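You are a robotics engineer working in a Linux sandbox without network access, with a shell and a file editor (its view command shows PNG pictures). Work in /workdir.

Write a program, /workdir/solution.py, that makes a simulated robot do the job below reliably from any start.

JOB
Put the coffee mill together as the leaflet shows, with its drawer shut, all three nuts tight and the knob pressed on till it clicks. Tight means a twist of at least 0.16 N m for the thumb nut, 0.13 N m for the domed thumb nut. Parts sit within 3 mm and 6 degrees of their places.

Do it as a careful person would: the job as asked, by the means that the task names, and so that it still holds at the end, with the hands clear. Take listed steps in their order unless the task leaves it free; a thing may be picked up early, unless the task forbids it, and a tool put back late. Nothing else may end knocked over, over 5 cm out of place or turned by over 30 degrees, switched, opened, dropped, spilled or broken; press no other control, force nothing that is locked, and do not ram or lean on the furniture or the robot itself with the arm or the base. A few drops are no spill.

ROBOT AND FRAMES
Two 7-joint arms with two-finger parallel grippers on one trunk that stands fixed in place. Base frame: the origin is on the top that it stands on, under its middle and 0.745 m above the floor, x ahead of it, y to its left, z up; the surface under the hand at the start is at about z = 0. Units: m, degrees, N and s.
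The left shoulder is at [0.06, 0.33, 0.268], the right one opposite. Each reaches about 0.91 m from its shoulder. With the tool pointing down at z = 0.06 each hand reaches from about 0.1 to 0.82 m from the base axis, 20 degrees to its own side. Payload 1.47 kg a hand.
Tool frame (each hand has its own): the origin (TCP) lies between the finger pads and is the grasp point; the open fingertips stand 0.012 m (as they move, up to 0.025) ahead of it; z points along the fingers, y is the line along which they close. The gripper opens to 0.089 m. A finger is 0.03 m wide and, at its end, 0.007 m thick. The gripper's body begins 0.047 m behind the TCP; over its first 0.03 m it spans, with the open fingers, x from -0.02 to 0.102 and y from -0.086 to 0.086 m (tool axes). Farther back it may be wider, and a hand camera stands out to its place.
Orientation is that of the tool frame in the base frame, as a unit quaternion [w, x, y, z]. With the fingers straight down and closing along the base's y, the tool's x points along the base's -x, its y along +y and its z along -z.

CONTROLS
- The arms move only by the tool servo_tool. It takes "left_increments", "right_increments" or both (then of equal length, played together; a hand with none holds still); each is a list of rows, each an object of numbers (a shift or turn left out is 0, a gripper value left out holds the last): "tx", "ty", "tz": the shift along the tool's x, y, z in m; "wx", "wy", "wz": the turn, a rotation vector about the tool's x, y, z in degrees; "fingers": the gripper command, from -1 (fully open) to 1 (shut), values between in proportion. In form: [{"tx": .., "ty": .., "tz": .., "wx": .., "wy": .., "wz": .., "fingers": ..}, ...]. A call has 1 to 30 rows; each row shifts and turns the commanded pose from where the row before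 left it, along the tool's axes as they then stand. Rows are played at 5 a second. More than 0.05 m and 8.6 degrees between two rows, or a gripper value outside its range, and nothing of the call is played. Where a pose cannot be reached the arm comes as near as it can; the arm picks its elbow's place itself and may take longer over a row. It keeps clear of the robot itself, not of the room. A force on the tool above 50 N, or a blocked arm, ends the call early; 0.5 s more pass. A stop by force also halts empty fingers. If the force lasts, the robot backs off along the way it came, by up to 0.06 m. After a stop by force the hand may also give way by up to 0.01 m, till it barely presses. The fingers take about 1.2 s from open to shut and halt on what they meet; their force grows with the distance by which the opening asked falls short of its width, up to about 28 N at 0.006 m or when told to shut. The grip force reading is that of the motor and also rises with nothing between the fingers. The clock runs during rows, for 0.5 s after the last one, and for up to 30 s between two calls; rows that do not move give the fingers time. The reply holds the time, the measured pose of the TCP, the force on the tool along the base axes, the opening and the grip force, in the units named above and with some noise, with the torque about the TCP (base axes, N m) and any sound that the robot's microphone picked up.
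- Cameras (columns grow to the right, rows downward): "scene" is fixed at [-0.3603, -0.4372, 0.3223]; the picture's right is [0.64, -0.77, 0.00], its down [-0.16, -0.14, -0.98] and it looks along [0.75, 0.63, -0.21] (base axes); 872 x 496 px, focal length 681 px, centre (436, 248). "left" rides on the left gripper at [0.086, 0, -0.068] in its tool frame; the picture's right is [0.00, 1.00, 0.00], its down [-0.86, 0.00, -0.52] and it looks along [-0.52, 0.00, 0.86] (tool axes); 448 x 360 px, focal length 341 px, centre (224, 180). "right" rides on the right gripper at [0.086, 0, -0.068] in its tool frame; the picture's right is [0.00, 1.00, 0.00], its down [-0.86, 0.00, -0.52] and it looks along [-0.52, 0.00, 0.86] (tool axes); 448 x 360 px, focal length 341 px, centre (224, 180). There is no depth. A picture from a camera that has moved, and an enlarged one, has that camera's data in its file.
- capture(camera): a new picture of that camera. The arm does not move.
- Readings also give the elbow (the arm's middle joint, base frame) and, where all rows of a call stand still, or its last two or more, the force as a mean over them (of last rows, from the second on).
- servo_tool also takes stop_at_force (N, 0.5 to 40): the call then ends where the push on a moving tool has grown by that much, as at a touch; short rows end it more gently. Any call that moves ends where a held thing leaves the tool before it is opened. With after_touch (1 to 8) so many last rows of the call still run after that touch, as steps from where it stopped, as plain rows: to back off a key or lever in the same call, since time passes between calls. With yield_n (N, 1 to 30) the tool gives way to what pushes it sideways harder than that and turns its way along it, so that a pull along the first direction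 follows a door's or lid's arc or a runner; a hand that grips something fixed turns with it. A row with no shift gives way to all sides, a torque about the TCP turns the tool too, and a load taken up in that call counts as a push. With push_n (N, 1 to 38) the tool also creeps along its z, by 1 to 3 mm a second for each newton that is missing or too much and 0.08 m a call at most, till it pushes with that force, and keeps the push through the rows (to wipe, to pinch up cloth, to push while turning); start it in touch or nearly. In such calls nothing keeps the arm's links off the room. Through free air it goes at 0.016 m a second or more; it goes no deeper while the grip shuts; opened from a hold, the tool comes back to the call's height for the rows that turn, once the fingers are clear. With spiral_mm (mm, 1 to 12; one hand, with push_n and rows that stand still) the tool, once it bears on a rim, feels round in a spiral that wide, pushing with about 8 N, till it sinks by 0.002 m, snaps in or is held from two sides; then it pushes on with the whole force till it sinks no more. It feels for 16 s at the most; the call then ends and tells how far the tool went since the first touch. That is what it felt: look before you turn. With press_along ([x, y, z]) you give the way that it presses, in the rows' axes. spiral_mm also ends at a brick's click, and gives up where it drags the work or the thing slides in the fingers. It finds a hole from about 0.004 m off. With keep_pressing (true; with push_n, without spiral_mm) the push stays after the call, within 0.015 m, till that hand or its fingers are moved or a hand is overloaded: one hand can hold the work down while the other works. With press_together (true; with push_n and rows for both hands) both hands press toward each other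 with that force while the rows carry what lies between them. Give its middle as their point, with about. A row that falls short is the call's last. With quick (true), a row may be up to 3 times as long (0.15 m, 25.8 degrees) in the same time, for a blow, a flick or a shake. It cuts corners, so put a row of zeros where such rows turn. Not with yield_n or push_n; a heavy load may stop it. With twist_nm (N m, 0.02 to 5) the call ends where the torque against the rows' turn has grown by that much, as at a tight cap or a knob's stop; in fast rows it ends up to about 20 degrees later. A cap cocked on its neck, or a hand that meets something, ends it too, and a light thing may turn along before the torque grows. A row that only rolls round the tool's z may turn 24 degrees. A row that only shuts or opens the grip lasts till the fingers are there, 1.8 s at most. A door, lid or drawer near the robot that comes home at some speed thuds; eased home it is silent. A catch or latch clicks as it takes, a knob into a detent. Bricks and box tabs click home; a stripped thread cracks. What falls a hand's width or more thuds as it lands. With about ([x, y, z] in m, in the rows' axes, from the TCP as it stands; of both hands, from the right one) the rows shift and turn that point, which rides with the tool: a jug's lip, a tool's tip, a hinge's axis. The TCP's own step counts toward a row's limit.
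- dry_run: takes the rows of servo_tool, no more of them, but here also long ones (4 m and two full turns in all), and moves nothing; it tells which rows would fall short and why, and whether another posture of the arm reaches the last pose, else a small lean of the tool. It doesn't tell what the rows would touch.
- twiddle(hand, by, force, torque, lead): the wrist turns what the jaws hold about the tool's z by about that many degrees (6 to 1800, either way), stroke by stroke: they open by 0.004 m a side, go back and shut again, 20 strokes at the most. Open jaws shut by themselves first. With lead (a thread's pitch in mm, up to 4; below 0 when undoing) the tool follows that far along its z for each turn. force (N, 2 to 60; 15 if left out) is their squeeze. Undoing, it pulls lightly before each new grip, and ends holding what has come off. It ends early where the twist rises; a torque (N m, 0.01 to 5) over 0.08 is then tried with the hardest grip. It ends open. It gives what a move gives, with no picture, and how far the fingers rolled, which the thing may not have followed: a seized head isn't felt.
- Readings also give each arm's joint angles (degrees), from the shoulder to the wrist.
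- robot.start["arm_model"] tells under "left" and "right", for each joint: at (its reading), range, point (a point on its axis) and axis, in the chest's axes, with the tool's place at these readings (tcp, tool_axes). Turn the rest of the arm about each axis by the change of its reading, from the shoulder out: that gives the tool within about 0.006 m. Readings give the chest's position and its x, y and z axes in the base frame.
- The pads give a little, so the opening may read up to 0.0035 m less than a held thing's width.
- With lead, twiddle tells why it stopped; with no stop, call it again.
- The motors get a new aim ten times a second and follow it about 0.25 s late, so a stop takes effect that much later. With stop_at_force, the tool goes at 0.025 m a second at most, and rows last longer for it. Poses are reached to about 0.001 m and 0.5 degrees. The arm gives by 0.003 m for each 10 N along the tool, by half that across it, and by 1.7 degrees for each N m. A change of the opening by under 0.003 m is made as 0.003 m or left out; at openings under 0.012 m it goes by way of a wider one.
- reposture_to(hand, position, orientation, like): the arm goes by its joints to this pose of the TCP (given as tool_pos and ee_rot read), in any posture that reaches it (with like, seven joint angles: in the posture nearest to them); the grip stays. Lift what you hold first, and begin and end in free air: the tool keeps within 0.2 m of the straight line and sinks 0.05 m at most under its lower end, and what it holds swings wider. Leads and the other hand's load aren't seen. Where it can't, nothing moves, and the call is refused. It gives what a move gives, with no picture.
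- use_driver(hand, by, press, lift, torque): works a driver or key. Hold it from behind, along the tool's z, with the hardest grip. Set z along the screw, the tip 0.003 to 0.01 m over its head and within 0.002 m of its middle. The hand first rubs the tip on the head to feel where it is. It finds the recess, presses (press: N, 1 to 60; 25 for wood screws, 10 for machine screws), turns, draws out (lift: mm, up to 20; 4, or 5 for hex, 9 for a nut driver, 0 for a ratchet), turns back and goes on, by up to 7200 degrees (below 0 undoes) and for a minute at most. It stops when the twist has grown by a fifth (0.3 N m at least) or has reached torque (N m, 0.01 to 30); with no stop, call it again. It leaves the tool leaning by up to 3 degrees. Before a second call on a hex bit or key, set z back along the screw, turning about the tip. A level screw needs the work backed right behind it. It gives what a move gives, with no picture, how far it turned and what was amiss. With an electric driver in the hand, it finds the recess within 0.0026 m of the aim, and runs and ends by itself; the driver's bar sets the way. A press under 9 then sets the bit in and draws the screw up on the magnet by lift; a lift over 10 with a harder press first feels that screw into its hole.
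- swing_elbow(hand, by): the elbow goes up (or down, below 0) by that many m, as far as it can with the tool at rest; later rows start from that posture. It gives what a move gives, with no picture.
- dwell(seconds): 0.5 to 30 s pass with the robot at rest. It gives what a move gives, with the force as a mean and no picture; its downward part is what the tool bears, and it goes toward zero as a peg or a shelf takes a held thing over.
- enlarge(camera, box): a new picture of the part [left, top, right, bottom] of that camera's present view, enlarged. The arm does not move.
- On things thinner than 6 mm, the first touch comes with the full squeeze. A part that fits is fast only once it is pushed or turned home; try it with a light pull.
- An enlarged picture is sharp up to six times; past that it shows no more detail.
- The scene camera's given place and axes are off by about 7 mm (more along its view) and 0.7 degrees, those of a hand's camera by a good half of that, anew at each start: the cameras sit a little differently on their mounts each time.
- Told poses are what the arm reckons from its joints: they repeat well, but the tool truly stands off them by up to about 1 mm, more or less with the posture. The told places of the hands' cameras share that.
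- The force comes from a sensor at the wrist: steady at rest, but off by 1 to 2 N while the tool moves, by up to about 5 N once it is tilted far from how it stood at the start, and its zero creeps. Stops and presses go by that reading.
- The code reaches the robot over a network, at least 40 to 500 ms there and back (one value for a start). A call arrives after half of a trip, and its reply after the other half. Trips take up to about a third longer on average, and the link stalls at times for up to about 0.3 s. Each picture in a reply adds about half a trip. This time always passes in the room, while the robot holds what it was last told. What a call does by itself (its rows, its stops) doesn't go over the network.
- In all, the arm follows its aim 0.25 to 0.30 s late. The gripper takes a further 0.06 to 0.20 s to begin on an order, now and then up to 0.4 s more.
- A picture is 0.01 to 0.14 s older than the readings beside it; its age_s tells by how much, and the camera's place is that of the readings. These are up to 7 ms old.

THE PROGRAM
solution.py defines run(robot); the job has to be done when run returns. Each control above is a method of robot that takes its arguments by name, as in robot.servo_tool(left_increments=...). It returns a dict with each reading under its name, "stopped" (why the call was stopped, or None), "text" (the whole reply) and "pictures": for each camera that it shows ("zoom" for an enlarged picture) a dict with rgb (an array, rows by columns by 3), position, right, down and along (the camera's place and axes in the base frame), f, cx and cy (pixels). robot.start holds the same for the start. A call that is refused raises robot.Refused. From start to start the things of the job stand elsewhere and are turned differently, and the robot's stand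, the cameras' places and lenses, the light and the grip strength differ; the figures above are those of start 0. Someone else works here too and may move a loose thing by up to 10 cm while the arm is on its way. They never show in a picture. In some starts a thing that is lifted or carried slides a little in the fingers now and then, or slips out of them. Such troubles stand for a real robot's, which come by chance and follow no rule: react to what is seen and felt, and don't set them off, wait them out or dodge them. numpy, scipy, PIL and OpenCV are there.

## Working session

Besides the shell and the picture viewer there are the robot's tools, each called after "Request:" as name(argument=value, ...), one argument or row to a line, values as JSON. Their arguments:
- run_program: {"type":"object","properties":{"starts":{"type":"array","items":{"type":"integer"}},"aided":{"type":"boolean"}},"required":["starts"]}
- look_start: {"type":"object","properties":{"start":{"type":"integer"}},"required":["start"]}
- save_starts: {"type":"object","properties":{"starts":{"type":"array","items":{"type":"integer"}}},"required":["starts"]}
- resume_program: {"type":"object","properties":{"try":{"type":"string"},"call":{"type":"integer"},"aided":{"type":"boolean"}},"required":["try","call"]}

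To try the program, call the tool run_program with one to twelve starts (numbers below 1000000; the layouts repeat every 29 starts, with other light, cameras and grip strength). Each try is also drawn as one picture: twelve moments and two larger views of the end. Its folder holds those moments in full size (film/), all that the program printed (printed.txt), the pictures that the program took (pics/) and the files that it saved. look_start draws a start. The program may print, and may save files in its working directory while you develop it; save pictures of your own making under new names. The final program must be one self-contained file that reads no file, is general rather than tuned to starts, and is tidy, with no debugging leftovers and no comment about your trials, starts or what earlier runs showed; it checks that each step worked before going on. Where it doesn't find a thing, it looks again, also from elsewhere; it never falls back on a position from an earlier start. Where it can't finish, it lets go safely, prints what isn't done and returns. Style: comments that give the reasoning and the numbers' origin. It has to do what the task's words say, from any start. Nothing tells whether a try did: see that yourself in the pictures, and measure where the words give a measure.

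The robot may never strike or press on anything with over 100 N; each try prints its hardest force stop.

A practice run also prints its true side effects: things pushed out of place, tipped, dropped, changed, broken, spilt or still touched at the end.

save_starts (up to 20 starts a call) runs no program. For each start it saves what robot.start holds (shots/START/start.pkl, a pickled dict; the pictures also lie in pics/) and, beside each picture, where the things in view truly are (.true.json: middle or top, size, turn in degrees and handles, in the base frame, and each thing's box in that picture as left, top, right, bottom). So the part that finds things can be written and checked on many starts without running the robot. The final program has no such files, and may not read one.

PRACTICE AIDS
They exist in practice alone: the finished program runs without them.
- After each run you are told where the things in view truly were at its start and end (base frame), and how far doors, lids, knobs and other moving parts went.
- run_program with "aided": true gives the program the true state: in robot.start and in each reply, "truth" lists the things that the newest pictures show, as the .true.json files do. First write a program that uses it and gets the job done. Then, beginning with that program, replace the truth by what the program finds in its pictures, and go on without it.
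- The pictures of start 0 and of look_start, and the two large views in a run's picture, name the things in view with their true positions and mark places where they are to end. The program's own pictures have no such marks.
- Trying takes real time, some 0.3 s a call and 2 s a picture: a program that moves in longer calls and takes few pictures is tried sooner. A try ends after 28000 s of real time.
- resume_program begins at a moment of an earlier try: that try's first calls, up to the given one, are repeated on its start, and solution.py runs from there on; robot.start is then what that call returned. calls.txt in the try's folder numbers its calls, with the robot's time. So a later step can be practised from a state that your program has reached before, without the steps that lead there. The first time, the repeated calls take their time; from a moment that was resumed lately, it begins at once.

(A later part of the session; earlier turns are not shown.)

```bash
cd /workdir && cat src/d_hand.py; sed -n 248,336p src/h_job.py
```

```text
# ---------------------------------------------------------------------------------------------
# One arm: moving, feeling, gripping and looking.
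# ---------------------------------------------------------------------------------------------
DOWN = turn(Y, 180)  # fingers straight down, camera toward the robot
CRUISING = 200.0     # an empty hand at this height clears the mill and all else that may have been moved


class Setback(Exception):
    """A step didn't go as meant.  It is tried again from a fresh look."""


class Obstructed(Setback):
    """Something is where nothing was known to be."""

    def __init__(self, point):
        super().__init__("a hand met something on its way down")
        self.point = point


class Lost(Setback):
    """A search of the whole table was in vain."""


def raised(tool, height):
    return shift(z=max(0.0, height - tool[2, 3])) @ tool


def twist_of(tool):
    """How far the tool is turned round the vertical, apart from its lean."""
    return heading((turn(swing(tool[:3, 2], -Z)) @ tool @ DOWN)[:2, 0])


def camera_pose(target, distance, bearing, pitch):
    """The tool pose from which its camera looks at `target` along that bearing and down by `pitch`."""
    camera = turn(Z, bearing) @ turn(Y, pitch) @ turn(Y, 90) @ turn(Z, 90) @ shift(z=-distance)
    return shift(target) @ camera @ inv(CAMERA)


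def rows_along(poses):
    rows = []
    for a, b in zip(poses, poses[1:]):
        step = inv(a) @ b
        rows.append(dict(zip(("tx", "ty", "tz", "wx", "wy", "wz"), map(float, (*step[:3, 3] / 1000, *rotvec(step))))))
    return rows


def apart(a, b):
    """How far two poses are from each other, in mm and in degrees."""
    return float(norm(a[:3, 3] - b[:3, 3])), float(norm(rotvec(a @ inv(b))))


def between(a, b, step):
    """Poses from a to b, at most `step` mm and 8 degrees apart."""
    far, by = b[:3, 3] - a[:3, 3], rotvec(b @ inv(a))
    count = int(max(norm(far) / step, norm(by) / 8)) + 2
    return [shift(t * far) @ spun(a, a[:3, 3], t * by) for t in np.linspace(0, 1, count)]


class Joints:
    """The arm's model."""

    def __init__(self, model, chest):
        self.at, self.axes, self.limits = (np.array(model[key], float) for key in ("at", "axis", "range"))
        self.points = 1000 * np.add(model["point"], chest)
        self.tool = shift(1000 * np.add(model["tcp"], chest))
        self.tool[:3, :3] = Rotation.from_matrix(np.transpose(model["tool_axes"])).as_matrix()

    def chain(self, angles):
        """The tool's pose, and each joint's point and axis."""
        moved, points, axes = np.eye(4), [], []
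        for point, axis, by in zip(self.points, self.axes, angles - self.at):
            points.append(apply(moved, point))
            axes.append(moved[:3, :3] @ axis)
            moved = moved @ spun(np.eye(4), point, axis * by)
        return moved @ self.tool, np.array(points), np.array(axes)

    def forward(self, angles):
        return self.chain(angles)[0]

    def bones(self, angles):
        """Points along the middle of the arm, which is about 100 mm thick."""
        tool, points, _ = self.chain(angles)
        corners = [*points[1:5], points[6], apply(tool, -120 * Z)]
        return np.vstack([np.linspace(a, b, int(norm(b - a) / 30) + 2) for a, b in zip(corners, corners[1:])])

    def solve(self, goal, angles):
        """Joint angles for that pose near the given ones, or None.  The upper arm's twist is changed last."""
        ease = np.array([1, 1, 0.2, 1, 1, 1, 1.0])
        for _ in range(40):
            tool, points, axes = self.chain(angles)
            error = np.r_[(goal - tool)[:3, 3] / 5, rotvec(goal @ inv(tool))]
            if norm(error) < 0.2:
                return angles
            # How the tool shifts (in units of 5 mm) and turns per degree of each joint.
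            rates = np.vstack([np.radians(np.cross(axes, tool[:3, 3] - points)).T / 5, axes.T])
            step = ease * np.linalg.lstsq(np.vstack([rates * ease, 0.05 * np.eye(7)]), np.r_[error, np.zeros(7)])[0]
            angles = np.clip(angles + step / max(1, norm(step) / 25), *(self.limits + [4, -4]).T)
        return None


class Hand:
    WRIST = (0, 0, -247)  # where the forearm comes to the tool's axis

    def __init__(self, robot, name, readings):
        self.robot, self.name, self.readings = robot, name, readings
        self.side = 1 if name == "left" else -1
        self.joints = Joints(robot.start["arm_model"][name], robot.start["chest position"])
        self.shoulder = self.joints.points[0]
        self.parking = shift(320, 450 * self.side, 330) @ turn(Z, 70 * self.side) @ DOWN
        self.mount, self.wood = np.eye(4), None
        self.error = np.zeros(3), np.zeros(3)  # the shift and the turn that the tool's readings lack
        self.part, self.hold = None, None  # what it holds, and that part's pose in the tool frame
        self.gripped = 0.0                 # the opening at which it took that part
        self.last_seen = (0.0, None)       # the belief and the pose that its camera last gave for it
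        self.doubt = False                 # whether only the other hand's camera can tell how it is held
        self.heard = ""                    # the sounds during its moves

    def call(self, control, **arguments):
        reply = getattr(self.robot, control)(**arguments)
        self.readings.update(reply)
        self.heard += reply["text"].partition("heard:")[2].split("\n")[0]
        if self.part:
            self.part.pose = self.pose @ self.hold
            if self.opening < 0.5 * self.gripped:
                self.lose_grip()
        return reply

    def lose_grip(self):
        part, self.part = self.part, None
        part.lose()
        raise Setback(f"the {part.name} slipped out of the fingers")

    def read(self, what):
        return np.array(self.readings[f"{self.name}_{what}"], float)

    @property
    def reckoned(self):
        pose = shift(self.read("tool_pos") * 1000)
        pose[:3, :3] = Rotation.from_quat(np.roll(self.read("ee_rot"), -1)).as_matrix()
        return pose

    @property
    def pose(self):
        pose = self.reckoned
        return shift(self.error[0]) @ spun(pose, pose[:3, 3], self.error[1])

    @property
    def opening(self):
        return float(np.clip(self.read("gripper_width") * 1000, 0, FULL_OPEN))

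    def points(self):
        """Points on the hand and on what it holds, in the tool frame."""
        load = [apply(self.hold, self.part.shape.skin[:700])] if self.part else []
        return np.vstack([hull(round(self.opening)), *load])

    def solids(self):
        return [(PALM, self.pose), *fingers(self.pose, self.opening)]

    def bearing_to(self, tool):
        return heading(apply(tool, self.WRIST) - self.shoulder)

    def roll(self, tool):
        """About where the last joint stands for this pose.  It ends where the camera faces the shoulder."""
        return wrap(twist_of(tool) - self.bearing_to(tool) - 180)

    def stretch(self, tool):
        return norm(apply(tool, self.WRIST) - self.shoulder)

    def room_from_robot(self, bones):
        """The robot keeps an arm's middle line some 115 mm from its mast, and 210 mm from the other arm's base."""
        mast, base = (norm(bones[:, :2] - axis, axis=1).min() for axis in (0, self.shoulder[:2] * [1, -1]))
        return min(2 * (mast - 115), base - 210)

    def strain(self, tool):
        """How awkward a pose is.  The elbow is fully bent at a stretch of 166 mm and straight near 710."""
        stretch, tilt = self.stretch(tool), angle(tool[:3, 2], -Z)
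        roll, out = abs(self.roll(tool)), norm(apply(tool, self.WRIST)[:2] - self.shoulder[:2])
        if not 205 < stretch < 690 or tilt > 82 or roll > 168 or out < 150:
            return np.inf
        room = self.room_from_robot(apply(tool, [self.WRIST, -120 * Z]))
        over = np.array([(265 - stretch) / 35, (stretch - 600) / 40, (roll - 110) / 30, tilt / 40, (45 - room) / 22])
        return float((np.maximum(over, 0) ** 2).sum()) if room > 0 else np.inf

    def plain_posture(self, tool):
        """Joint angles for the pose with the elbow on top, from where all joints have room both ways."""
        for forearm in (0, 70, -70):
            guess = [-self.side * self.bearing_to(tool), 0, 0, 110, forearm, 80, self.side * self.roll(tool)]
            angles = self.joints.solve(tool, np.array(guess, float))
            if angles is not None and abs(angles[2]) < 50:
                return angles if self.room_from_robot(self.joints.bones(angles)) > 0 else None
        return None

    def keeps_off(self, angles, solids):
        """Whether there are such joint angles, and the arm above the hand then clears the table and the solids."""
        solids = [solid for solid in solids if solid[0] not in (FOOT, ARM_BASE)]
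        return angles is not None and gap(self.joints.bones(angles)[:-4], solids, 65) > 62

    def fits(self, tool, solids):
        return self.keeps_off(self.plain_posture(tool), solids)

    def keeps_from(self, tool, bones):
        """Whether the arm, with its tool at that pose, leaves room for another whose middle line is given."""
        angles = self.plain_posture(tool) if self.strain(tool) < np.inf else None
        return angles is not None and KDTree(bones).query(self.joints.bones(angles))[0].min() > 155

    def reposture(self, angles):
        goal = self.joints.forward(angles)
        try:
            reply = self.call("reposture_to", hand=self.name, position=(goal[:3, 3] / 1000).tolist(), like=angles.tolist(),
                              orientation=np.roll(Rotation.from_matrix(goal[:3, :3]).as_quat(), 1).tolist())
        except self.robot.Refused:
            # A wide swing strays farther from the straight line than is allowed, while its halves don't.
            now = self.read("joint angles")
            return norm(angles - now) > 80 and self.reposture((now + angles) / 2) and self.reposture(angles)
        if reply["stopped"]:
            self.wait(1.0)
            raise Setback(f"the {self.name} arm didn't get there ({reply['stopped']})")
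        return True

    def reaches(self, goal):
        if apart(self.pose, goal) < (0.1, 0.1):
            return True
        return "fall short" not in self.robot.dry_run(**{f"{self.name}_increments": rows_along([self.pose, goal])})["text"]

    def servo(self, rows, **options):
        for first in range(0, len(rows), 30):
            reply = self.call("servo_tool", **{f"{self.name}_increments": rows[first:first + 30]}, **options)
            if reply["stopped"]:
                break
        return reply

    def wait(self, seconds):
        return self.servo([{}] * round(5 * seconds))

    def move(self, goal, step=40.0, within=12.0):
        """Goes straight to the goal, with two still rows at the end for the arm to catch up."""
        reply = self.servo(rows_along(between(self.pose, goal, step)) + [{}, {}])
        if reply["stopped"] or apart(self.pose, goal)[0] > within:
            self.wait(1.0)  # if the stop was for a slip, the fingers shut meanwhile
            raise Setback(f"the {self.name} arm didn't get there ({reply['stopped']})")

    def align(self, goal, within=0.3):
        """A move ends up to 1 mm off, but the readings tell by how much, so that is made up for.

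        If something is in the way, each try would only press harder.
        """
        at_rest = self.read("wrist_force")
        for _ in range(4):
            far, turned = apart(self.pose, goal)
            if far < within and turned < 0.4 or norm(self.read("wrist_force") - at_rest) > 3:
                break
            if self.servo(rows_along(between(self.pose, goal, 5.0)) + [{}, {}], stop_at_force=7.0)["stopped"]:
                break

    def feel(self, goal, force=5.0, step=4.0):
        """Goes toward the goal till something is in the way.  Tells whether it was."""
        return bool(self.servo(rows_along(between(self.pose, goal, step)), stop_at_force=force)["stopped"])

    def open_to(self, opening):
        self.servo([{"fingers": float(np.clip(1 - 2 * opening / FULL_OPEN, -1, 1))}])

    def look(self, target=None, radius=None):
        """A picture from where the hand is: the whole view, or enlarged to `radius` round `target`."""
        if target is None:
            told = self.robot.capture(camera=self.name)["pictures"][self.name]
        else:
            wide = self.robot.start["pictures"][self.name]
            size = np.array(wide["rgb"].shape[1::-1])
            p = apply(inv(self.pose @ CAMERA @ self.mount), target)
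            # Enlarging gains nothing beyond six times.
            half = np.clip(wide["f"] * radius / p[2] / size[1], 1 / 12, 1 / 2) * size
            centre = np.clip(p[:2] / p[2] * wide["f"] + (wide["cx"], wide["cy"]), half, size - half)
            corners = [int(round(c)) for c in (*(centre - half), *(centre + half))]
            told = self.robot.enlarge(camera=self.name, box=corners)["pictures"]["zoom"]
        # The tool's readings and the camera's place differ by up to 2 mm with the posture.  Things are
        # located from the camera's place, so the tool's pose is taken from it too.
        tool = told_pose(told) @ inv(CAMERA)
        self.error = (tool - self.reckoned)[:3, 3], rotvec(tool @ inv(self.reckoned))
        load = [(self.part.shape, tool @ self.hold)] if self.part else []
        return Picture(told, tool, self.mount, fingers(tool, self.opening) + load, self.wood)
        sure, pose = max(((agreement(SQUARE, pose, pictures, blockers, 0.2), pose) for pose in poses), key=lambda f: f[0])
        trace("square", (pose - spindle.pose)[:3, 3], [(round(heading(p[:, 0]) % 90), round(agreement(SQUARE, p, pictures, blockers, 0.2), 2)) for p in poses], show=(pictures, [(SQUARE, pose)]))
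        if sure < 0.4:
            self.look_at_mill(self.hand_for(spindle.middle), spindle.middle, 60)
            raise Setback("the spindle's square wasn't made out")
        spindle.pose = pose
        return wrap(-heading(self.in_mill(spindle)[:, 0]), 90)

    def set_square(self):
        """The crank has 10 degrees of play on the square, so half of that is near enough."""
        for _ in range(3):
            by = self.measure_square()
            if abs(by) < 5:
                return
            grip = self.spindle.pose @ shift(z=93) @ DOWN @ shift(z=-tip_ahead(6.6))
            tools = [grip @ turn(Z, spin) for spin in (0, 90, 180, 270)]
            hand, (above, tool, _) = self.begin([[t @ shift(z=-30), t, t @ turn(Z, -by)] for t in tools], 20, [self.spindle])
            hand.align(above)
            hand.feel(tool, 5.0, 5.0)
            hand.align(tool)
            hand.open_to(0)
            hand.move(hand.pose @ turn(Z, -by))
            hand.open_to(20)
            hand.move(hand.pose @ shift(z=-STAND_OFF), step=12.0)
            self.spindle.pose = self.spindle.pose @ turn(Z, by)
        raise Setback("the spindle's square doesn't stay as it is turned")

    # ---- work with an empty hand ----

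    def best_way(self, ways, opening, touched, hands=None, also=()):
        """Of several ways (lists of tool poses) for an empty hand the best, as its cost, the hand and the way."""
        solids, points = self.scene.solids(*touched) + list(also), hull(round(opening))
        options = [(max(touched[0].awkwardness(hand, way[0]), *map(hand.strain, way)), hand, way)
                   for way in ways for hand in hands or self.hands]
        best = (np.inf, None, None)
        for cost, hand, way in sorted(options, key=lambda option: option[0]):
            if cost < best[0]:
                sweep = np.vstack([apply(p, points) for a, b in zip(way, way[1:]) for p in between(a, b, 10)])
                cost += tightness(gap(sweep, solids, 5))
                if cost < best[0] and all(hand.fits(pose, solids) for pose in (shift(z=45) @ way[0], *way)):
                    best = cost, hand, way
        return best

    def begin(self, ways, opening, touched, hands=None):
        """Brings a hand to the start of the best of the ways."""
        _, hand, way = self.best_way(ways, opening, touched, hands)
        if not hand:
            raise Setback(f"no hand can get at the {touched[0].name}")
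        if not hands:
            self.park(self.other(hand))
        hand.open_to(opening)
        touched[0].failures.append((hand, way[0]))
        self.travel(hand, way[0])
        touched[0].failures.pop()
        return hand, way

    def shut_drawer(self, drawer):
        """Pushes on the drawer's knob with the side of the shut fingers."""
        case = self.scene.case
        drawer.due = shift(-CASE_HALF, 0, PLINTH_TOP)
        out, inward = -CASE_HALF - (inv(case.pose) @ drawer.pose)[0, 3], case.pose[:3, 0]
        knob = case.pose @ drawer.due @ shift(-23.8, 0, 21.4)
        ways = []
        for lean, aside, spin in itertools.product((0, -15, -30, 15), (0, -20, 20), range(0, 360, 30)):
            tool = turn(X, aside) @ turn(Y, lean) @ turn(Z, spin) @ DOWN @ shift(z=8 - tip_ahead(0))
            points = apply(tool, hull(0))
            tool = knob @ shift(-points[norm(points[:, 1:], axis=1) < 7, 0].max()) @ tool
            ways.append([shift(along * inward) @ tool for along in (-out - 10, 2.0)])
        hand, (_, end) = self.begin(ways, 0, [drawer])
        hand.feel(end, 10.0)
        trace("pushed", hand.name, hand.pose[:3, 3] - end[:3, 3], hand.read("wrist_force"))
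        drawer.pose = shift(min(0.0, (hand.pose - end)[:3, 3] @ inward + 2.0) * inward) @ case.pose @ drawer.due
        hand.move(shift(-8 * inward) @ hand.pose, step=8.0)
        hand.move(shift(-10 * inward + 70 * Z) @ hand.pose)
        hand.open_to(FULL_OPEN)
        return None

    def turning_ways(self, nut):
        """The fingers come down to the foot of the knurl, and turn by up to 120 degrees either way."""
        site = nut.sites[0]
        grip = shift(nut.pose[:3, 3]) @ site.pose @ shift(z=site.band / 2 + (1.0 if nut.shape is NUT else -1.5) - tip_ahead(site.width))
        return [[tool @ shift(z=-STAND_OFF), tool, tool @ turn(Z, 120), tool, tool @ turn(Z, -120)] for tool in any_way_round(grip)]

    def screw_down(self, nut, torque, hands=None):
        """Turns the nut till the twist has risen to that torque.  If that is SNUG, it stops just short of its seat."""
        hand, way = self.begin(self.turning_ways(nut), nut.sites[0].width + 13, [nut], hands)
        pictures, = self.look_sideways(hand, [(nut.middle, 22)])
        sure, pose = self.measure(nut, pictures, (3, 3, 3, 4, 4, 0.01))
        trace("before turning", round(sure, 2), (inv(self.scene.case.pose @ nut.due) @ pose)[:3, 3], round(tilt_of(pose), 1), show=(pictures, [(nut.shape, pose)]))
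```

```bash
cd /workdir && cat src/e_find.py
```

```text
# ---------------------------------------------------------------------------------------------
# Finding things: colour suggests spots, a scan of the edges suggests poses there, and the pose
# that the pictures bear out best after fitting is taken.
# ---------------------------------------------------------------------------------------------
TABLE = ((60, 660), (-540, 660))  # the x and y that are searched: what the two hands reach
GRID = 4.0
CELLS = np.stack(np.meshgrid(*(np.arange(a, b, GRID) for a, b in TABLE), 0, indexing="ij"), -1)[:, :, 0]


def best_views(pictures, point, blockers, count=4):
    """The pictures that show the point unhidden and most centrally."""
    around = point + 12.0 * np.array([X, -X, Y, -Y, Z])
    ranked = [(-p.shows(around, blockers).sum() + norm((p.project(point) - p.size / 2) / p.size), p) for p in pictures]
    return [p for rank, p in sorted(ranked, key=lambda r: r[0])[:count] if rank < -1]


def stuff_maps(pictures, height, blockers):
    """What the pictures say each cell of the table is made of, if it lies at that height."""
    points = (CELLS + height * Z).reshape(-1, 3)
    total, count = np.zeros((len(points), len(STUFFS)), np.float32), np.full(len(points), 0.5, np.float32)
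    for picture in pictures:
        seen = picture.shows(points, blockers)
        total[seen] += picture.stuff_at(points[seen])
        count[seen] += 1
    return (total / count[:, None]).reshape(*CELLS.shape[:2], -1)


def anchor(shape):
    """The middle of a shape's coloured faces, which is what the maps show of it."""
    return shape.skin[shape.stuff != "wood"].mean(0)


def spots(shape, levels, count):
    """Where the maps hold the shape's colours, in its size, with other colours round about."""
    half = int(shape.radius / GRID) + 8
    coloured, merit = shape.stuff != "wood", 0
    for spin in np.arange(0, shape.period or 1, 15):
        flat = apply(turn(Z, spin), shape.skin - anchor(shape))[:, :2]
        i, j = np.clip(np.rint(flat / GRID).astype(int) + half, 0, 2 * half).T
        stencils = {}
        for stuff in set(shape.stuff[coloured]):
            inside = np.zeros((2 * half + 1,) * 2, np.float32)
            inside[i[shape.stuff == stuff], j[shape.stuff == stuff]] = 1
            around = cv2.dilate(inside, np.ones((9, 9))) - cv2.dilate(inside, np.ones((3, 3)))
            stencils[STUFFS.index(stuff)] = np.sqrt(inside.sum()) * (inside / inside.sum() - around / around.sum())
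        for maps in levels:
            merit = np.maximum(merit, sum(cv2.filter2D(maps[..., k], -1, s) for k, s in stencils.items()))
    # Parts lie on wood, so a spot amid cloth or beyond the table's edge counts for less.
    nearby = cv2.blur(levels[0], (2 * half + 5,) * 2)
    merit = merit * (nearby[..., 0] + 0.02) / (nearby.sum(-1) + 0.02)
    peaks = np.argwhere((merit == ndimage.maximum_filter(merit, 9)) & (merit > 0.1 * merit.max()))
    peaks = peaks[np.argsort(-merit[tuple(peaks.T)])[:count]]
    return peaks * GRID + [TABLE[0][0], TABLE[1][0]]


def attitudes(shape, least, most):
    """The ways a shape may be turned, with its axis between so many degrees off the vertical."""
    step = np.clip(560 / shape.radius, 6, 24)  # about 10 mm at its far end
    spins = np.arange(0, shape.period, step) if shape.period else [0]
    tilt_step = 20 if shape.period else step
    for tilt in np.linspace(least, most, int(np.ceil((most - least) / tilt_step)) + 1):
        count = max(1, round(360 * np.sin(np.radians(tilt)) / tilt_step))
        for bearing, spin in itertools.product(np.arange(count) * 360 / count, spins):
            yield turn(Z, bearing) @ turn(Y, tilt) @ turn(Z, spin - bearing)


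def lowest(shape, pose):
    return float((shape.points @ pose[2, :3]).min() + pose[2, 3])


def tilt_of(pose):
    return angle(pose[:3, 2], Z)


def guesses(shape, spot, pictures, tilts, blockers, reach=15.0, heights=(0, 19), count=4):
    """The likeliest poses of a shape that rests near the spot, on the table or on a board."""
    within = np.clip(shape.radius / 16, 1.8, 5)
    shifts = lattice(1.4 * within, (-reach, reach), (-reach, reach), heights)
    found = []
    for pose in attitudes(shape, *tilts):
        x, y, _ = apply(pose, anchor(shape))
        pose = shift(spot[0] - x, spot[1] - y, -lowest(shape, pose)) @ pose
        merit = scan(shape, pose, shifts, pictures, within, blockers)
        found.append((merit.max(), shift(shifts[merit.argmax()]) @ pose))
    found.sort(key=lambda f: -f[0])
    return [pose for _, pose in found[:count]]


def belief(shape, pose, pictures, blockers):
    """How well edges and colours bear a pose out: true ones get over 0.5, false ones well under.

    Light can falsify a colour, so the better the edges fit, the less that counts.
    """
    if lowest(shape, pose) < -4:
        return 0.0
    edges = agreement(shape, pose, pictures, blockers)
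    return edges * min(1.0, colour_match(shape, pose, pictures, blockers) / 0.4 + 3 * max(0.0, edges - 0.65))


def settle(shape, poses, pictures, blockers, slack=None):
    """Fits the shape from each of the poses, and gives the best belief with its pose."""
    reaches = (5, 3.5, 2.5, 2, 1.5, 1.2, 0.8, 0.6)[0 if shape.radius > 40 else 2:]
    fitted = [fit(shape, pose, pictures, reaches, slack, blockers) for pose in poses]
    return max(((belief(shape, pose, pictures, blockers), pose) for pose in fitted), key=lambda f: f[0])


FLAT = (10, 10, 1, 0.2, 0.2, 10)  # slack for what stands flat on the table


def find_flat(shape, pictures, blockers, spins, count):
    """For big things that colour doesn't give away: poses from a scan of the whole table, the best first."""
    shifts = lattice(11, *((a - 360, b - 360) for a, b in TABLE), (0, 0))
    poses = [shift(360, 360) @ turn(Z, spin) for spin in spins]
    merit = np.array([scan(shape, pose, shifts, pictures, 7, most=50) for pose in poses])
    found = []
    for _ in range(count):
        turned, moved = np.unravel_index(merit.argmax(), merit.shape)
        alike = np.abs(wrap(np.subtract(spins, spins[turned]), 180)) < 40
        merit[np.ix_(alike, norm(shifts - shifts[moved], axis=1) < 100)] = -1
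        pose = fit(shape, shift(shifts[moved]) @ poses[turned], pictures, (9, 6, 4), FLAT, blockers)
        # Long edges fit anywhere along their length, so it is slid both ways till the others fit too.
        for axis in (0, 1, 0):
            slides = np.outer(np.arange(-180, 181, 3), pose[:3, axis])
            pose = shift(slides[scan(shape, pose, slides, pictures, 3, blockers, 200).argmax()]) @ pose
        pose = fit(shape, pose, pictures, (5, 3, 2, 1.5), FLAT, blockers)
        found.append((agreement(shape, pose, pictures, blockers, 1.0), pose))
    return sorted(found, key=lambda f: -f[0])


def overlap(shape, pose, solids):
    """How deep the shape would reach into other things."""
    points = apply(pose, shape.skin)
    return -min((other.distance(apply(inv(at), points)).min() for other, at in solids), default=0.0)


def ribs_up(ring, pictures):
    """Whether the ribs inside the burr ring, which belong in its lower half, are in the upper one."""
    t = np.radians(np.arange(0, 360, 1.5))
    ripples = []
    for z in (8, 20):
        points, steps = apply(ring, np.c_[18.6 * np.cos(t), 18.6 * np.sin(t), np.full(len(t), z)]), [0.0]
        for picture in pictures:
            seen = picture.shows(points, [(RING, ring)])
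            grey = sample(log_colour(picture.rgb)[..., 0], picture.project(points)[None])[0]
            steps += list(np.abs(grey - (np.roll(grey, 4) + np.roll(grey, -4)) / 2)[seen])
        ripples.append(np.median(steps))
    return ripples[1] > 1.5 * ripples[0]


def levelled(shape, pose, pictures, blockers):
    """The pose with the part's axis plumb or level, as it is on a flat top, if the pictures allow for that."""
    axis, tilt = pose[:3, 2], tilt_of(pose)
    if not shape.period and shape.radius < 30 and abs(tilt - 90) < 25:
        # Seen from the side, the outline of a short round part hardly shows which end is nearer.
        to = unit(axis * [1, 1, 0])
    elif min(tilt, 180 - tilt) < max(1.2, 80 / shape.radius):
        to = Z * np.sign(axis[2])
    else:
        return pose
    level = spun(pose, apply(pose, shape.middle), swing(axis, to))
    level = fit(shape, level, pictures, (1.2, 0.8, 0.6, 0.5), (5, 5, 5, 0.01, 0.01, 10), blockers)
    loss = agreement(shape, pose, pictures, blockers) - agreement(shape, level, pictures, blockers)
    return level if loss < 0.06 else pose


def recognise(shape, spot, pictures, tilts, blockers, heights=(0, 19)):
    """The belief in the shape's best pose near that spot, and that pose."""
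    if not pictures:
        return 0.0, None
    reach = 15 if shape.radius < 50 else 22
    sure, pose = settle(shape, guesses(shape, spot, pictures, tilts, blockers, reach, heights), pictures, blockers)
    pose = levelled(shape, pose, pictures, blockers) if sure > 0.4 else pose
    if shape in (RING, BRIDGE, WHEEL):
        # Their outlines are the same either way up, and only for the ring does it matter.
        over = shift(shape.middle) @ turn(X, 180) @ shift(-shape.middle)
        pose = pose @ over if tilt_of(pose) > 90 else pose
        pose = pose @ over if shape is RING and ribs_up(pose, pictures) else pose
    return (sure if overlap(shape, pose, blockers) < 4 else 0.0), pose


def footprint(shape, pose, margin):
    """The cells of the table that a thing covers."""
    cells = np.rint((apply(pose, shape.skin)[:, :2] - CELLS[0, 0, :2]) / GRID).astype(int)
    cells = cells[((cells >= 0) & (cells < CELLS.shape[:2])).all(1)]
    free = np.ones(CELLS.shape[:2], np.uint8)
    free[tuple(cells.T)] = 0
    return cv2.distanceTransform(free, cv2.DIST_L2, 3) <= margin / GRID


def covered(solids, margin):
    return np.any([np.zeros(CELLS.shape[:2], bool)] + [footprint(*solid, margin) for solid in solids], axis=0)


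def on_map(cells, points):
    """What a map of the table holds at the points, or at its border where they lie beyond it."""
    index = np.clip(np.rint((points - CELLS[0, 0])[..., :2] / GRID), 0, np.array(cells.shape) - 1)
    return cells[tuple(index.astype(int).T)]


def depth_in(cells):
    """How far each of the marked cells lies from the nearest that isn't."""
    return GRID * ndimage.distance_transform_edt(np.pad(cells, 1))[1:-1, 1:-1]


class Heap:
    """A crumpled cloth on the marked cells, taken to rise at 45 degrees to 60 mm.  It can stand in for a Shape.

    A part may lie against its edge, so its outer 12 mm only count as a tight squeeze.
    """

    def __init__(self, cells):
        self.inside, self.skin, self.cell = depth_in(cells) - depth_in(~cells), CELLS[cells], 0.0
        low, self.high = self.skin.min(0), self.skin.max(0) + 60 * Z
        self.middle, self.radius = (low + self.high) / 2, norm(self.high - low) / 2

    def distance(self, points):
        distance = np.maximum(0.7 * (points[:, 2] - on_map(self.inside, points)), points[:, 2] - 60)
        return np.where(distance < -12, distance, np.maximum(distance, 1.0))

    exact = distance


class Thing:
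    def __init__(self, name, shape, pose=None, sites=()):
        self.name, self.shape, self.pose, self.sites = name, shape, pose, sites
        self.due = None      # its place in the mill's frame, once it is on the mill
        self.done = False    # whether its step is finished and checked
        self.missed_at = None
        self.failures = []   # the tool poses (with their hands) at which taking or fitting it failed

    @property
    def middle(self):
        return apply(self.pose, self.shape.middle)

    def awkwardness(self, hand, tool):
        """The strain of that pose, and more if the like has failed with this thing before."""
        near = [apart(tool, pose) for failed, pose in self.failures if failed is hand]
        return hand.strain(tool) + 2.0 * sum(far < 40 and turned < 25 for far, turned in near)

    def lose(self):
        self.missed_at, self.pose, self.due = self.middle, None, None


class Scene:
    """What is known to stand where."""

    SURE = 0.55  # in close pictures, true poses get 0.6 to 0.9, and a wrong shape hardly 0.5

    def __init__(self, parts, shoulders):
        self.case, self.leaflet = Thing("case", CASE), Thing("leaflet", LEAFLET)
        self.parts, self.boards, self.heaps = parts, [], []
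        self.fixtures = [Thing("robot", FOOT, np.eye(4))] + [Thing("robot", ARM_BASE, shift(*s[:2])) for s in shoulders]
        self.bare = np.zeros(CELLS.shape[:2], bool)

    def blockers(self, *but):
        things = (self.case, self.leaflet, *self.fixtures, *self.parts)
        return [(t.shape, t.pose) for t in things if t.pose is not None and t not in but]

    def solids(self, *but):
        wall = [] if self.leaflet.pose is None else [(WALL, shift(self.leaflet.pose[0, 3] + LEAFLET_DEPTH))]
        return self.blockers(*but) + [(t.shape, t.pose) for t in self.boards + self.heaps] + wall

    @property
    def mill(self):
        return [self.case] + [part for part in self.parts if part.due is not None]

    def rested(self, shape, pose):
        """Pictures give heights to about 1 mm, so a part is taken to touch the board or table that it is that near."""
        points = apply(pose, shape.points)
        above = min([points[:, 2].min()] + [board.shape.exact(apply(inv(board.pose), points)).min() for board in self.boards])
        return shift(z=-above) @ pose if abs(above) < 2.5 else pose

    def move_mill(self, pose):
        for part in self.mill[1:]:
            part.pose = pose @ inv(self.case.pose) @ part.pose
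        self.case.pose = pose

    def find_case(self, pictures):
        best = (0.35, None)
        for spot in spots(CASE, [stuff_maps(pictures, CASE_TOP, ())], 4):
            views = best_views(pictures, np.r_[spot, CASE_TOP], (), 5)
            if views and best[0] < self.SURE:
                poses = guesses(CASE, spot, views, (0, 0), (), 28, (CASE.low[2],) * 2, 8)
                best = max(best, settle(CASE, poses, views, (), FLAT), key=lambda f: f[0])
        if best[1] is not None:
            self.move_mill(best[1])
        return best[1] is not None

    def find_surroundings(self, pictures):
        sure, pose = find_flat(LEAFLET, pictures, self.blockers(self.leaflet), range(-24, 25, 3), 4)[0]
        if sure < 0.3:
            raise Setback("the leaflet wasn't found")
        self.leaflet.pose = pose
        blockers, self.boards, tops = self.blockers(), [], [HOLDER, BATTENS]
        for sure, pose in find_flat(BOARD, pictures, blockers, range(-90, 90, 6), 10):
            if tops and sure > 0.35 and all(norm(pose[:2, 3] - board.pose[:2, 3]) > 235 for board in self.boards):
                # What stands on a board tells which of the two it is, and which way round.
                kinds = [(top, pose @ turn(Z, spin)) for top in tops for spin in (0, 180)]
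                top, pose = max(kinds, key=lambda kind: agreement(*kind, pictures, blockers, 1.5))
                tops.remove(top)
                self.boards += [Thing("board", BOARD, pose), Thing("stand", top, pose)]
        # Cloth, the room beyond the table and whatever wasn't seen don't look like wood.  Thin streaks are glare.
        other = cv2.blur(stuff_maps(pictures, 5, blockers)[..., STUFFS.index("wood")], (3, 3)) < 0.4
        self.bare = ~ndimage.binary_opening(other, np.ones((6, 6))) & (CELLS[..., 0] < self.leaflet.pose[0, 3] + 60)

    def find_parts(self, pictures, look_closer):
        """Looks for the parts whose places aren't known.

        What stands upright and plain to see is taken first, which leaves few spots for the rest.
        """
        levels = [stuff_maps(pictures, height, self.blockers()) for height in (8, 20, 32)]

        def account_for(shape, pose):
            for maps in levels:
                maps[footprint(shape, pose, 8)] = 0

        for blocker in self.blockers():
            account_for(*blocker)
        for tilts, count in (((0, 0), 3), ((0, 40), 5), ((50, 180), 3)):
            for part in sorted((p for p in self.parts if p.pose is None), key=lambda p: -p.shape.radius):
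                shape = part.shape
                # A round part has few ways to lie, so all of them are tried early.
                ways = (0, 180) if not shape.period and (shape.radius < 30 or tilts[1]) else tilts
                for spot in spots(shape, levels, count):
                    blockers, point = self.blockers(), np.r_[spot, 15]
                    if not tilts[1]:
                        sure, pose = recognise(shape, spot, best_views(pictures, point, blockers), ways, blockers)
                        if sure < 0.5:
                            continue
                        point = apply(pose, shape.middle)
                    sure, pose = recognise(shape, spot, look_closer(point, shape.radius + 14), ways, blockers)
                    trace("candidate", part.name, spot, ways, round(sure, 2))
                    if sure > self.SURE - 0.07 * (shape.radius > 50):  # a large outline fits less by chance
                        part.pose = self.rested(shape, pose)
                        account_for(shape, pose)
                        self.bare |= footprint(shape, pose, 10)
                        break

    def find_heaps(self):
        """What is neither bare wood nor a known thing, and is over 60 mm across, is kept away from."""
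        big = covered([solid for solid in self.blockers() if solid[0].radius > 90], 16)
        other = ~self.bare & ~big & (CELLS[..., 0] < self.leaflet.pose[0, 3] + 60)
        blobs, _ = ndimage.label(ndimage.binary_opening(other, np.ones((6, 6))))
        labels = np.unique(blobs[depth_in(blobs > 0) > 30])
        self.heaps = [Thing("cloth", Heap(blobs == label), np.eye(4)) for label in labels]
        # A part that is seen aslant smears its colour over the wood round it.
        self.bare |= other & ~np.isin(blobs, labels) & covered([s for s in self.blockers() if s[0].radius <= 90], 35)

    def free_spots(self, part, keep_off):
        """Places with room for the part and a hand, the best first, and the map of level wood that is free.

        A board is better than the table, since a leaning hand can reach down beside it.
        """
        on_board = covered([(t.shape, t.pose) for t in self.boards], 6)
        level = ndimage.binary_erosion(on_board, iterations=3) | ~on_board
        big = [solid for solid in self.solids(part) if solid[0].radius > 90 and solid[0] not in (BOARD, WALL)] + keep_off
        small = [solid for solid in self.solids(part) if solid[0].radius <= 90]
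        free = self.bare & level & ~covered(small, 8) & ~covered(big, 40)
        room = depth_in(free)
        cost = np.where(room > min(part.shape.radius + 5, 40), np.maximum(part.shape.radius + 40 - room, 0) / 10, np.inf)
        cost += (norm(CELLS - part.middle, axis=-1) + norm(CELLS - self.case.pose[:3, 3], axis=-1)) / 200 - on_board
        found = []
        while len(found) < 6 and cost.min() < np.inf:
            cell = np.unravel_index(cost.argmin(), cost.shape)
            found.append(CELLS[cell] + on_board[cell] * BOARD_TOP * Z)
            cost[norm(CELLS - CELLS[cell], axis=-1) < 90] = np.inf
        return found, free
```

```bash
cd /workdir && sed -n 1,300p src/g_work.py
```

```text
# ---------------------------------------------------------------------------------------------
# The two hands in the scene: getting about, looking, picking up and putting down.
# ---------------------------------------------------------------------------------------------
class Bench:
    def __init__(self, robot):
        readings = dict(robot.start)
        self.hands = [Hand(robot, name, readings) for name in ("right", "left")]
        self.scene = Scene(kit(), [hand.shoulder for hand in self.hands])

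    def other(self, hand):
        return self.hands[hand is self.hands[0]]

    def hand_for(self, point):
        """The hand on whose side of the case the point lies."""
        return self.hands[int(point[1] > self.scene.case.pose[1, 3])]

    def round_about(self, hand, *but):
        return self.scene.solids(hand.part, *but) + self.other(hand).solids()

    # ---- getting about ----

    def routes(self, hand, goal, free):
        """Ways to the goal, the lower ones first: straight up, by the joints through some postures, and straight down.

        Long straight moves would wind the spare joint up little by little, till the arm sticks.
        """
        def above(end, top):
            # Where something overhangs, or the robot itself is near, the way up or down goes aslant.
            for slant in 0.4 * max(0.0, top - end[2, 3]) * np.array([0 * X, X, -X, Y, -Y]):
                pose = shift(slant) @ raised(end, top)
                if all(map(free, between(end, pose, 18))) and (hand.reaches(pose) if end is start else hand.fits(pose, [])):
                    return pose
            return None

        @functools.cache
        def ends(top):
            over = above(goal, top)
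            return None if over is None else above(start, top), over

        start = hand.pose
        lowest_top = min(start[2, 3], goal[2, 3])
        if norm(start[:2, 3] - goal[:2, 3]) > 130:
            # On a long way a load is kept low, in case it falls, but above the cloths.
            lowest_top = max(lowest_top, 120 if hand.part else CRUISING)
        tops = [*lowest_top + np.array([0, 30, 65, 110, 160, 220, 290]), start[2, 3]]
        for unwind, top in itertools.product((False, True), tops):
            up, over = ends(top)
            if up is None:
                continue
            first, last = hand.joints.solve(up, hand.read("joint angles")), hand.plain_posture(over)
            if first is not None:
                # With the upper arm upright, the first and third joints can undo each other.
                upright = [[first[0] + k * first[2], 0, (1 - k) * first[2], 100, 0, 80, first[6]] for k in (0, 1)]
                yield up, np.array([first, *upright * unwind, last])

    def travel(self, hand, goal):
        """Takes the hand, with what it holds, to the goal by the first way that is free."""
        points, solids, ends = hand.points(), self.round_about(hand), (hand.pose, goal)
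        room = [gap(apply(end, points), solids) for end in ends]

        def free(pose):
            # Close to the ends the way can't be wider than it is there.
            away = [norm(pose[:2, 3] - end[:2, 3]) + 2 * apart(pose, end)[1] for end in ends]
            need = min(20, *(min(r - 1, r / 2, 5) + 0.3 * a for r, a in zip(room, away))) - 0.5
            return gap(apply(pose, points), solids, need + 1) > need

        far, turned = apart(*ends)
        if far < 130 and turned < 20 and all(map(free, between(*ends, 15))) and hand.reaches(goal):
            return hand.move(goal, 25.0)
        refusals = 0
        for up, postures in self.routes(hand, goal, free):
            across = np.vstack([np.linspace(a, b, int(norm(b - a) / 4) + 2) for a, b in zip(postures, postures[1:])])
            way = map(hand.joints.forward, across)
            if refusals < 4 and all(map(free, way)) and all(hand.keeps_off(angles, solids) for angles in across[1:-1]):
                if apart(hand.pose, up)[0] > 3:
                    hand.move(up, 25.0 if hand.part else 40.0)
                if not all(map(hand.reposture, postures[1:])):
                    refusals += 1
                    trace("refused", postures)
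                elif apart(hand.pose, goal)[0] < 3:
                    return None
                elif hand.reaches(goal):
                    return self.descend(hand, goal)
                else:
                    break
        raise Setback(f"the {hand.name} hand has no free way")

    def descend(self, hand, goal):
        """The last of the way down is felt, since something may have been moved there."""
        start, back = hand.pose, (hand.pose - goal)[:3, 3]
        low = np.clip(130 - apply(goal, hand.points())[:, 2].min(), 0, back[2])
        low *= low > 10
        if back[2] > low + 3:
            hand.move(shift(back * low / back[2]) @ goal, 25.0 if hand.part else 40.0)
        if low and hand.feel(goal, 8.0, 5.0):
            hand.move(raised(start, CRUISING), 25.0)
            raise Obstructed(goal[:3, 3])

    def park(self, hand):
        if apart(hand.pose, hand.parking)[0] > 20:
            self.travel(hand, hand.parking)

    # ---- looking ----

    def view(self, hand, target, distance, bearing, pitch, unlike=(), blockers=(), watching=False):
        """Brings the camera about so far from the target, from another side than the pictures `unlike`.

        The other hand goes out of the way first, unless what it holds is to be watched.
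        """
        other, options = self.other(hand), []
        if watching:
            around, bearings, pitches = apply(other.part.pose, other.part.shape.skin[:30]), 36, (0, -14, 14, 26)
        else:
            around, bearings, pitches = target + 12.0 * np.array([X, -X, Y, -Y, Z]), 18, (0, -14, 14)
            self.park(other)
        for farther, round_by, steeper in itertools.product((0, 50, -40), range(-180, 180, 360 // bearings), pitches):
            tool = camera_pose(target, distance + farther, bearing + round_by, pitch + steeper)
            eye = (tool @ CAMERA)[:3, 3]
            cost = 0.6 * hand.strain(tool) + (steeper / 20) ** 2 + (farther / 70) ** 2
            cost += (round_by / (200 if watching else 70)) ** 2
            cost += sum((max(0, 38 - angle(eye - target, p.eye - target)) / 9) ** 2 for p in unlike)
            options.append((cost, tool, eye))
        options = [option for option in sorted(options, key=lambda o: o[0])[:5 * bearings] if option[0] < np.inf]

        def hidden(eye):
            behind = [shape.hides(apply(inv(at), around), apply(inv(at), eye)) for shape, at in blockers]
            return 20 * np.any(behind, axis=0).mean() ** 1.5

        tries, other_arm = 0, other.joints.bones(other.read("joint angles"))
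        for _, tool, _ in sorted(options, key=lambda o: o[0] + hidden(o[2])):
            if tries < 8 and gap(apply(tool, hand.points()), self.round_about(hand), 30) > 25:
                try:
                    if hand.keeps_from(tool, other_arm):
                        return self.travel(hand, tool)
                except Setback:
                    tries += 1
        raise Setback(f"the {hand.name} hand finds no place to look from")

    def look_twice(self, hand, shots, blockers, watching=False):
        """For each shot (target, radius), enlarged pictures from two sides.

        A part in the other hand is seen from low down, where that hand hides least of it.
        """
        (point, radius), views = shots[0], []
        for _ in range(2):
            self.view(hand, point, max(250, 2.6 * radius), twist_of(hand.pose), 35 if watching else 59,
                      [pictures[0] for pictures in views], blockers, watching)
            views.append([hand.look(*shot) for shot in shots])
        return [list(series) for series in zip(*views)]

    def look_closer(self, point, radius, blockers=None):
        blockers = self.scene.blockers() if blockers is None else blockers
        return self.look_twice(self.hand_for(point), [(point, radius)], blockers)[0]

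    def look_sideways(self, hand, shots):
        """Pictures (target, radius) from where the hand is and from either side, without turning it.

        Seen like this, what is left of the camera's error is the same for a part and for its seat.
        """
        home, pictures = hand.pose, [[hand.look(*shot)] for shot in shots]
        points, solids, angles = hand.points(), self.round_about(hand), hand.read("joint angles")
        for aside in (1, -1):
            for offset in ((0, 50, -10), (0, 45, -45), (-30, 30, -40), (30, 20, -50)):
                goal = home @ shift(*np.multiply(offset, (1, aside, 1)))
                way = np.vstack([apply(pose, points) for pose in between(hand.pose, goal, 15)[1:]])
                if hand.keeps_off(hand.joints.solve(goal, angles), solids) and gap(way, solids) > 6:
                    hand.move(goal, within=np.inf)  # a picture is as good from wherever the arm gets to
                    for series, shot in zip(pictures, shots):
                        series.append(hand.look(*shot))
                    break
        self.travel(hand, home)
        return pictures

    def survey(self, distance=340, pitch=75, rows=(230, 450)):
        """Whole pictures of all the table within reach, each hand taking its side."""
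        pictures = {}
        for hand, columns in zip(self.hands, ((-370, -230, -90, 50), (520, 380, 240, 100))):
            pictures[hand] = []
            for i, y in enumerate(columns):
                for x in rows[::1 if i % 2 else -1]:
                    target = np.array([x, y, 0.0])
                    bearing = heading(target - hand.shoulder) + 45 * hand.side
                    self.view(hand, target, distance, hand.side * max(0, hand.side * bearing), pitch)
                    pictures[hand].append(hand.look())
        return pictures

    def get_bearings(self):
        """Surveys the table and finds out how the hands' cameras sit."""
        pictures, tips = self.survey(), {}
        for hand in self.hands[::-1]:
            hand.wood = wood_colour(pictures[hand])
            self.view(hand, np.array([230.0, 90.0, 0.0]), 380, 30 * hand.side, 59)
            shots = [hand.look(apply(hand.pose, (0, y, 0)), 27) for y in (-48, 48)]
            hand.open_to(30)
            hand.wait(0.2)
            shots.append(hand.look(apply(hand.pose, (0, 0, 10)), 30))
            hand.open_to(FULL_OPEN)
            tips[hand] = [(pose, picture) for picture in shots for _, pose in picture.blockers]
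            for picture in shots:
                picture.blockers = []
            hand.mount = rough_mount(tips[hand])
            for picture in pictures[hand]:
                picture.wood = hand.wood
                picture.set_mount(hand.mount)
        everything = sum(pictures.values(), [])
        if not self.scene.find_case(everything):
            raise Setback("the case wasn't found")
        for hand in self.hands:
            top, of_case = apply(self.scene.case.pose, (0, 0, CASE_TOP)), []
            for distance, bearing, pitch in ((230, 0, 59), (370, 0, 70), (330, 70, 50), (270, 140, 70)):
                self.view(hand, top, distance, hand.side * bearing, pitch)
                of_case.append(hand.look(top, 120))
            self.scene.case.pose, hand.mount = calibrate(hand.mount, self.scene.case.pose, of_case, tips[hand])
            trace("mount", hand.name, hand.mount[:3, 3], rotvec(hand.mount), self.scene.case.pose[:3, 3], agreement(CASE, self.scene.case.pose, of_case))
            for picture in pictures[hand]:
                picture.set_mount(hand.mount)
        self.scene.find_surroundings(everything)
        self.scene.find_parts(everything, self.look_closer)
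        self.scene.find_heaps()

    def look_on_mill(self, part, point):
        """Looks for a part that has come to lie on the mill: at that point, and where its colours show."""
        shape, tilts = part.shape, (0, 40 if part.shape.period else 180)
        pictures = self.look_closer(apply(self.scene.case.pose, 110 * Z), 105, [])
        self.measure_case(pictures)
        blockers = self.scene.blockers()
        levels = [stuff_maps(pictures, height, blockers) for height in (CASE_TOP + 8, 115, 138)]
        for maps in levels:
            maps[~footprint(CASE, self.scene.case.pose, 10)] = 0
        for spot in (None, *spots(shape, levels, 3)):
            if spot is not None:
                point = apply(guesses(shape, spot, pictures, tilts, blockers, heights=(60, 160))[0], shape.middle)
            heights = point[2] - shape.radius - 12, point[2] + 12
            close = self.look_closer(point, shape.radius + 18)
            sure, pose = recognise(shape, point[:2], close, tilts, blockers, heights)
            trace("on mill", part.name, point, round(sure, 2), show=(close, [(shape, pose)]))
            if sure > 0.5:
                part.pose = pose
                return True
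        return False

    def look_round(self, point):
        """Whole pictures of the table round that point, from three sides."""
        hand, pictures = self.hand_for(point), []
        for _ in range(3):
            self.view(hand, point * [1, 1, 0], 400, twist_of(hand.pose), 72, pictures)
            pictures.append(hand.look())
        return pictures

    def take_stock(self, point):
        """Checks the places of the case and the loose parts near that point, and finds those that have been moved."""
        scene, pictures = self.scene, self.look_round(point)
        if norm(scene.case.pose[:2, 3] - point[:2]) < 260:
            top = apply(scene.case.pose, CASE_TOP * Z)
            if not self.measure_case(self.look_closer(top, 110, [])):
                self.look_for(scene.case, top)
        for part in scene.parts:
            if part.pose is None or part.due is not None or any(hand.part is part for hand in self.hands):
                continue
            blockers = scene.blockers(part)
            views = best_views(pictures, part.middle, blockers)
            if views and settle(part.shape, [part.pose], views, blockers, (2, 2, 2, 3, 3, 3))[0] < 0.35:
                part.lose()
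        scene.find_parts(pictures, self.look_closer)

    def look_for(self, thing, point):
        """Finds a part, or the case, that isn't where it was: first round that point, then all over the table."""
        scene = self.scene
        over_mill = thing is not scene.case and norm(point[:2] - scene.case.pose[:2, 3]) < 130 and point[2] > 60
        for survey in (None, (340, 75, (230, 450)), (400, 62, (190, 490))):
            pictures = sum(self.survey(*survey).values(), []) if survey else self.look_round(point)
            if thing is scene.case and scene.find_case(pictures):
                return
            if over_mill and not survey and self.look_on_mill(thing, point):
                return
            scene.find_parts(pictures, self.look_closer)
            if thing is not scene.case and thing.pose is not None:
                return
        raise Lost(f"the {thing.name} is nowhere to be seen")

    def measure(self, part, pictures, slack=None, start=None):
        """Fits a part anew, from its known pose or from `start`, and gives the belief with the pose."""
        shape, blockers, start = part.shape, self.scene.blockers(part), part.pose if start is None else start
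        pose = fit(shape, start, pictures, (4, 3, 2, 1.5, 1.2, 0.8, 0.6), slack, blockers)
        pose = levelled(shape, pose, pictures, blockers)
        sure = agreement(shape, pose, pictures, blockers)
        if not shape.period:
            # Any turn of a round part on its axis is an accident of the fit.
            pose[:3, :3] = (turn(swing(part.pose[:3, 2], pose[:3, 2])) @ part.pose)[:3, :3]
        return sure, pose

    def measure_case(self, pictures, *but):
        """Fits the case anew, and with it all that is on it.  Tells whether it is still about where it was."""
        scene = self.scene
        blockers = scene.blockers(scene.case, *but)
        pose = fit(CASE, scene.case.pose, pictures, (6, 4, 3, 2, 1.2, 0.8, 0.6), (5, 5, 2, 0.1, 0.1, 3), blockers)
        sure = agreement(CASE, pose, pictures, blockers)
        trace("case", round(sure, 2), (pose - scene.case.pose)[:3, 3], rotvec(pose @ inv(scene.case.pose))[2], show=(pictures, [(CASE, pose)]))
        if sure > 0.45:
            scene.move_mill(pose)
```

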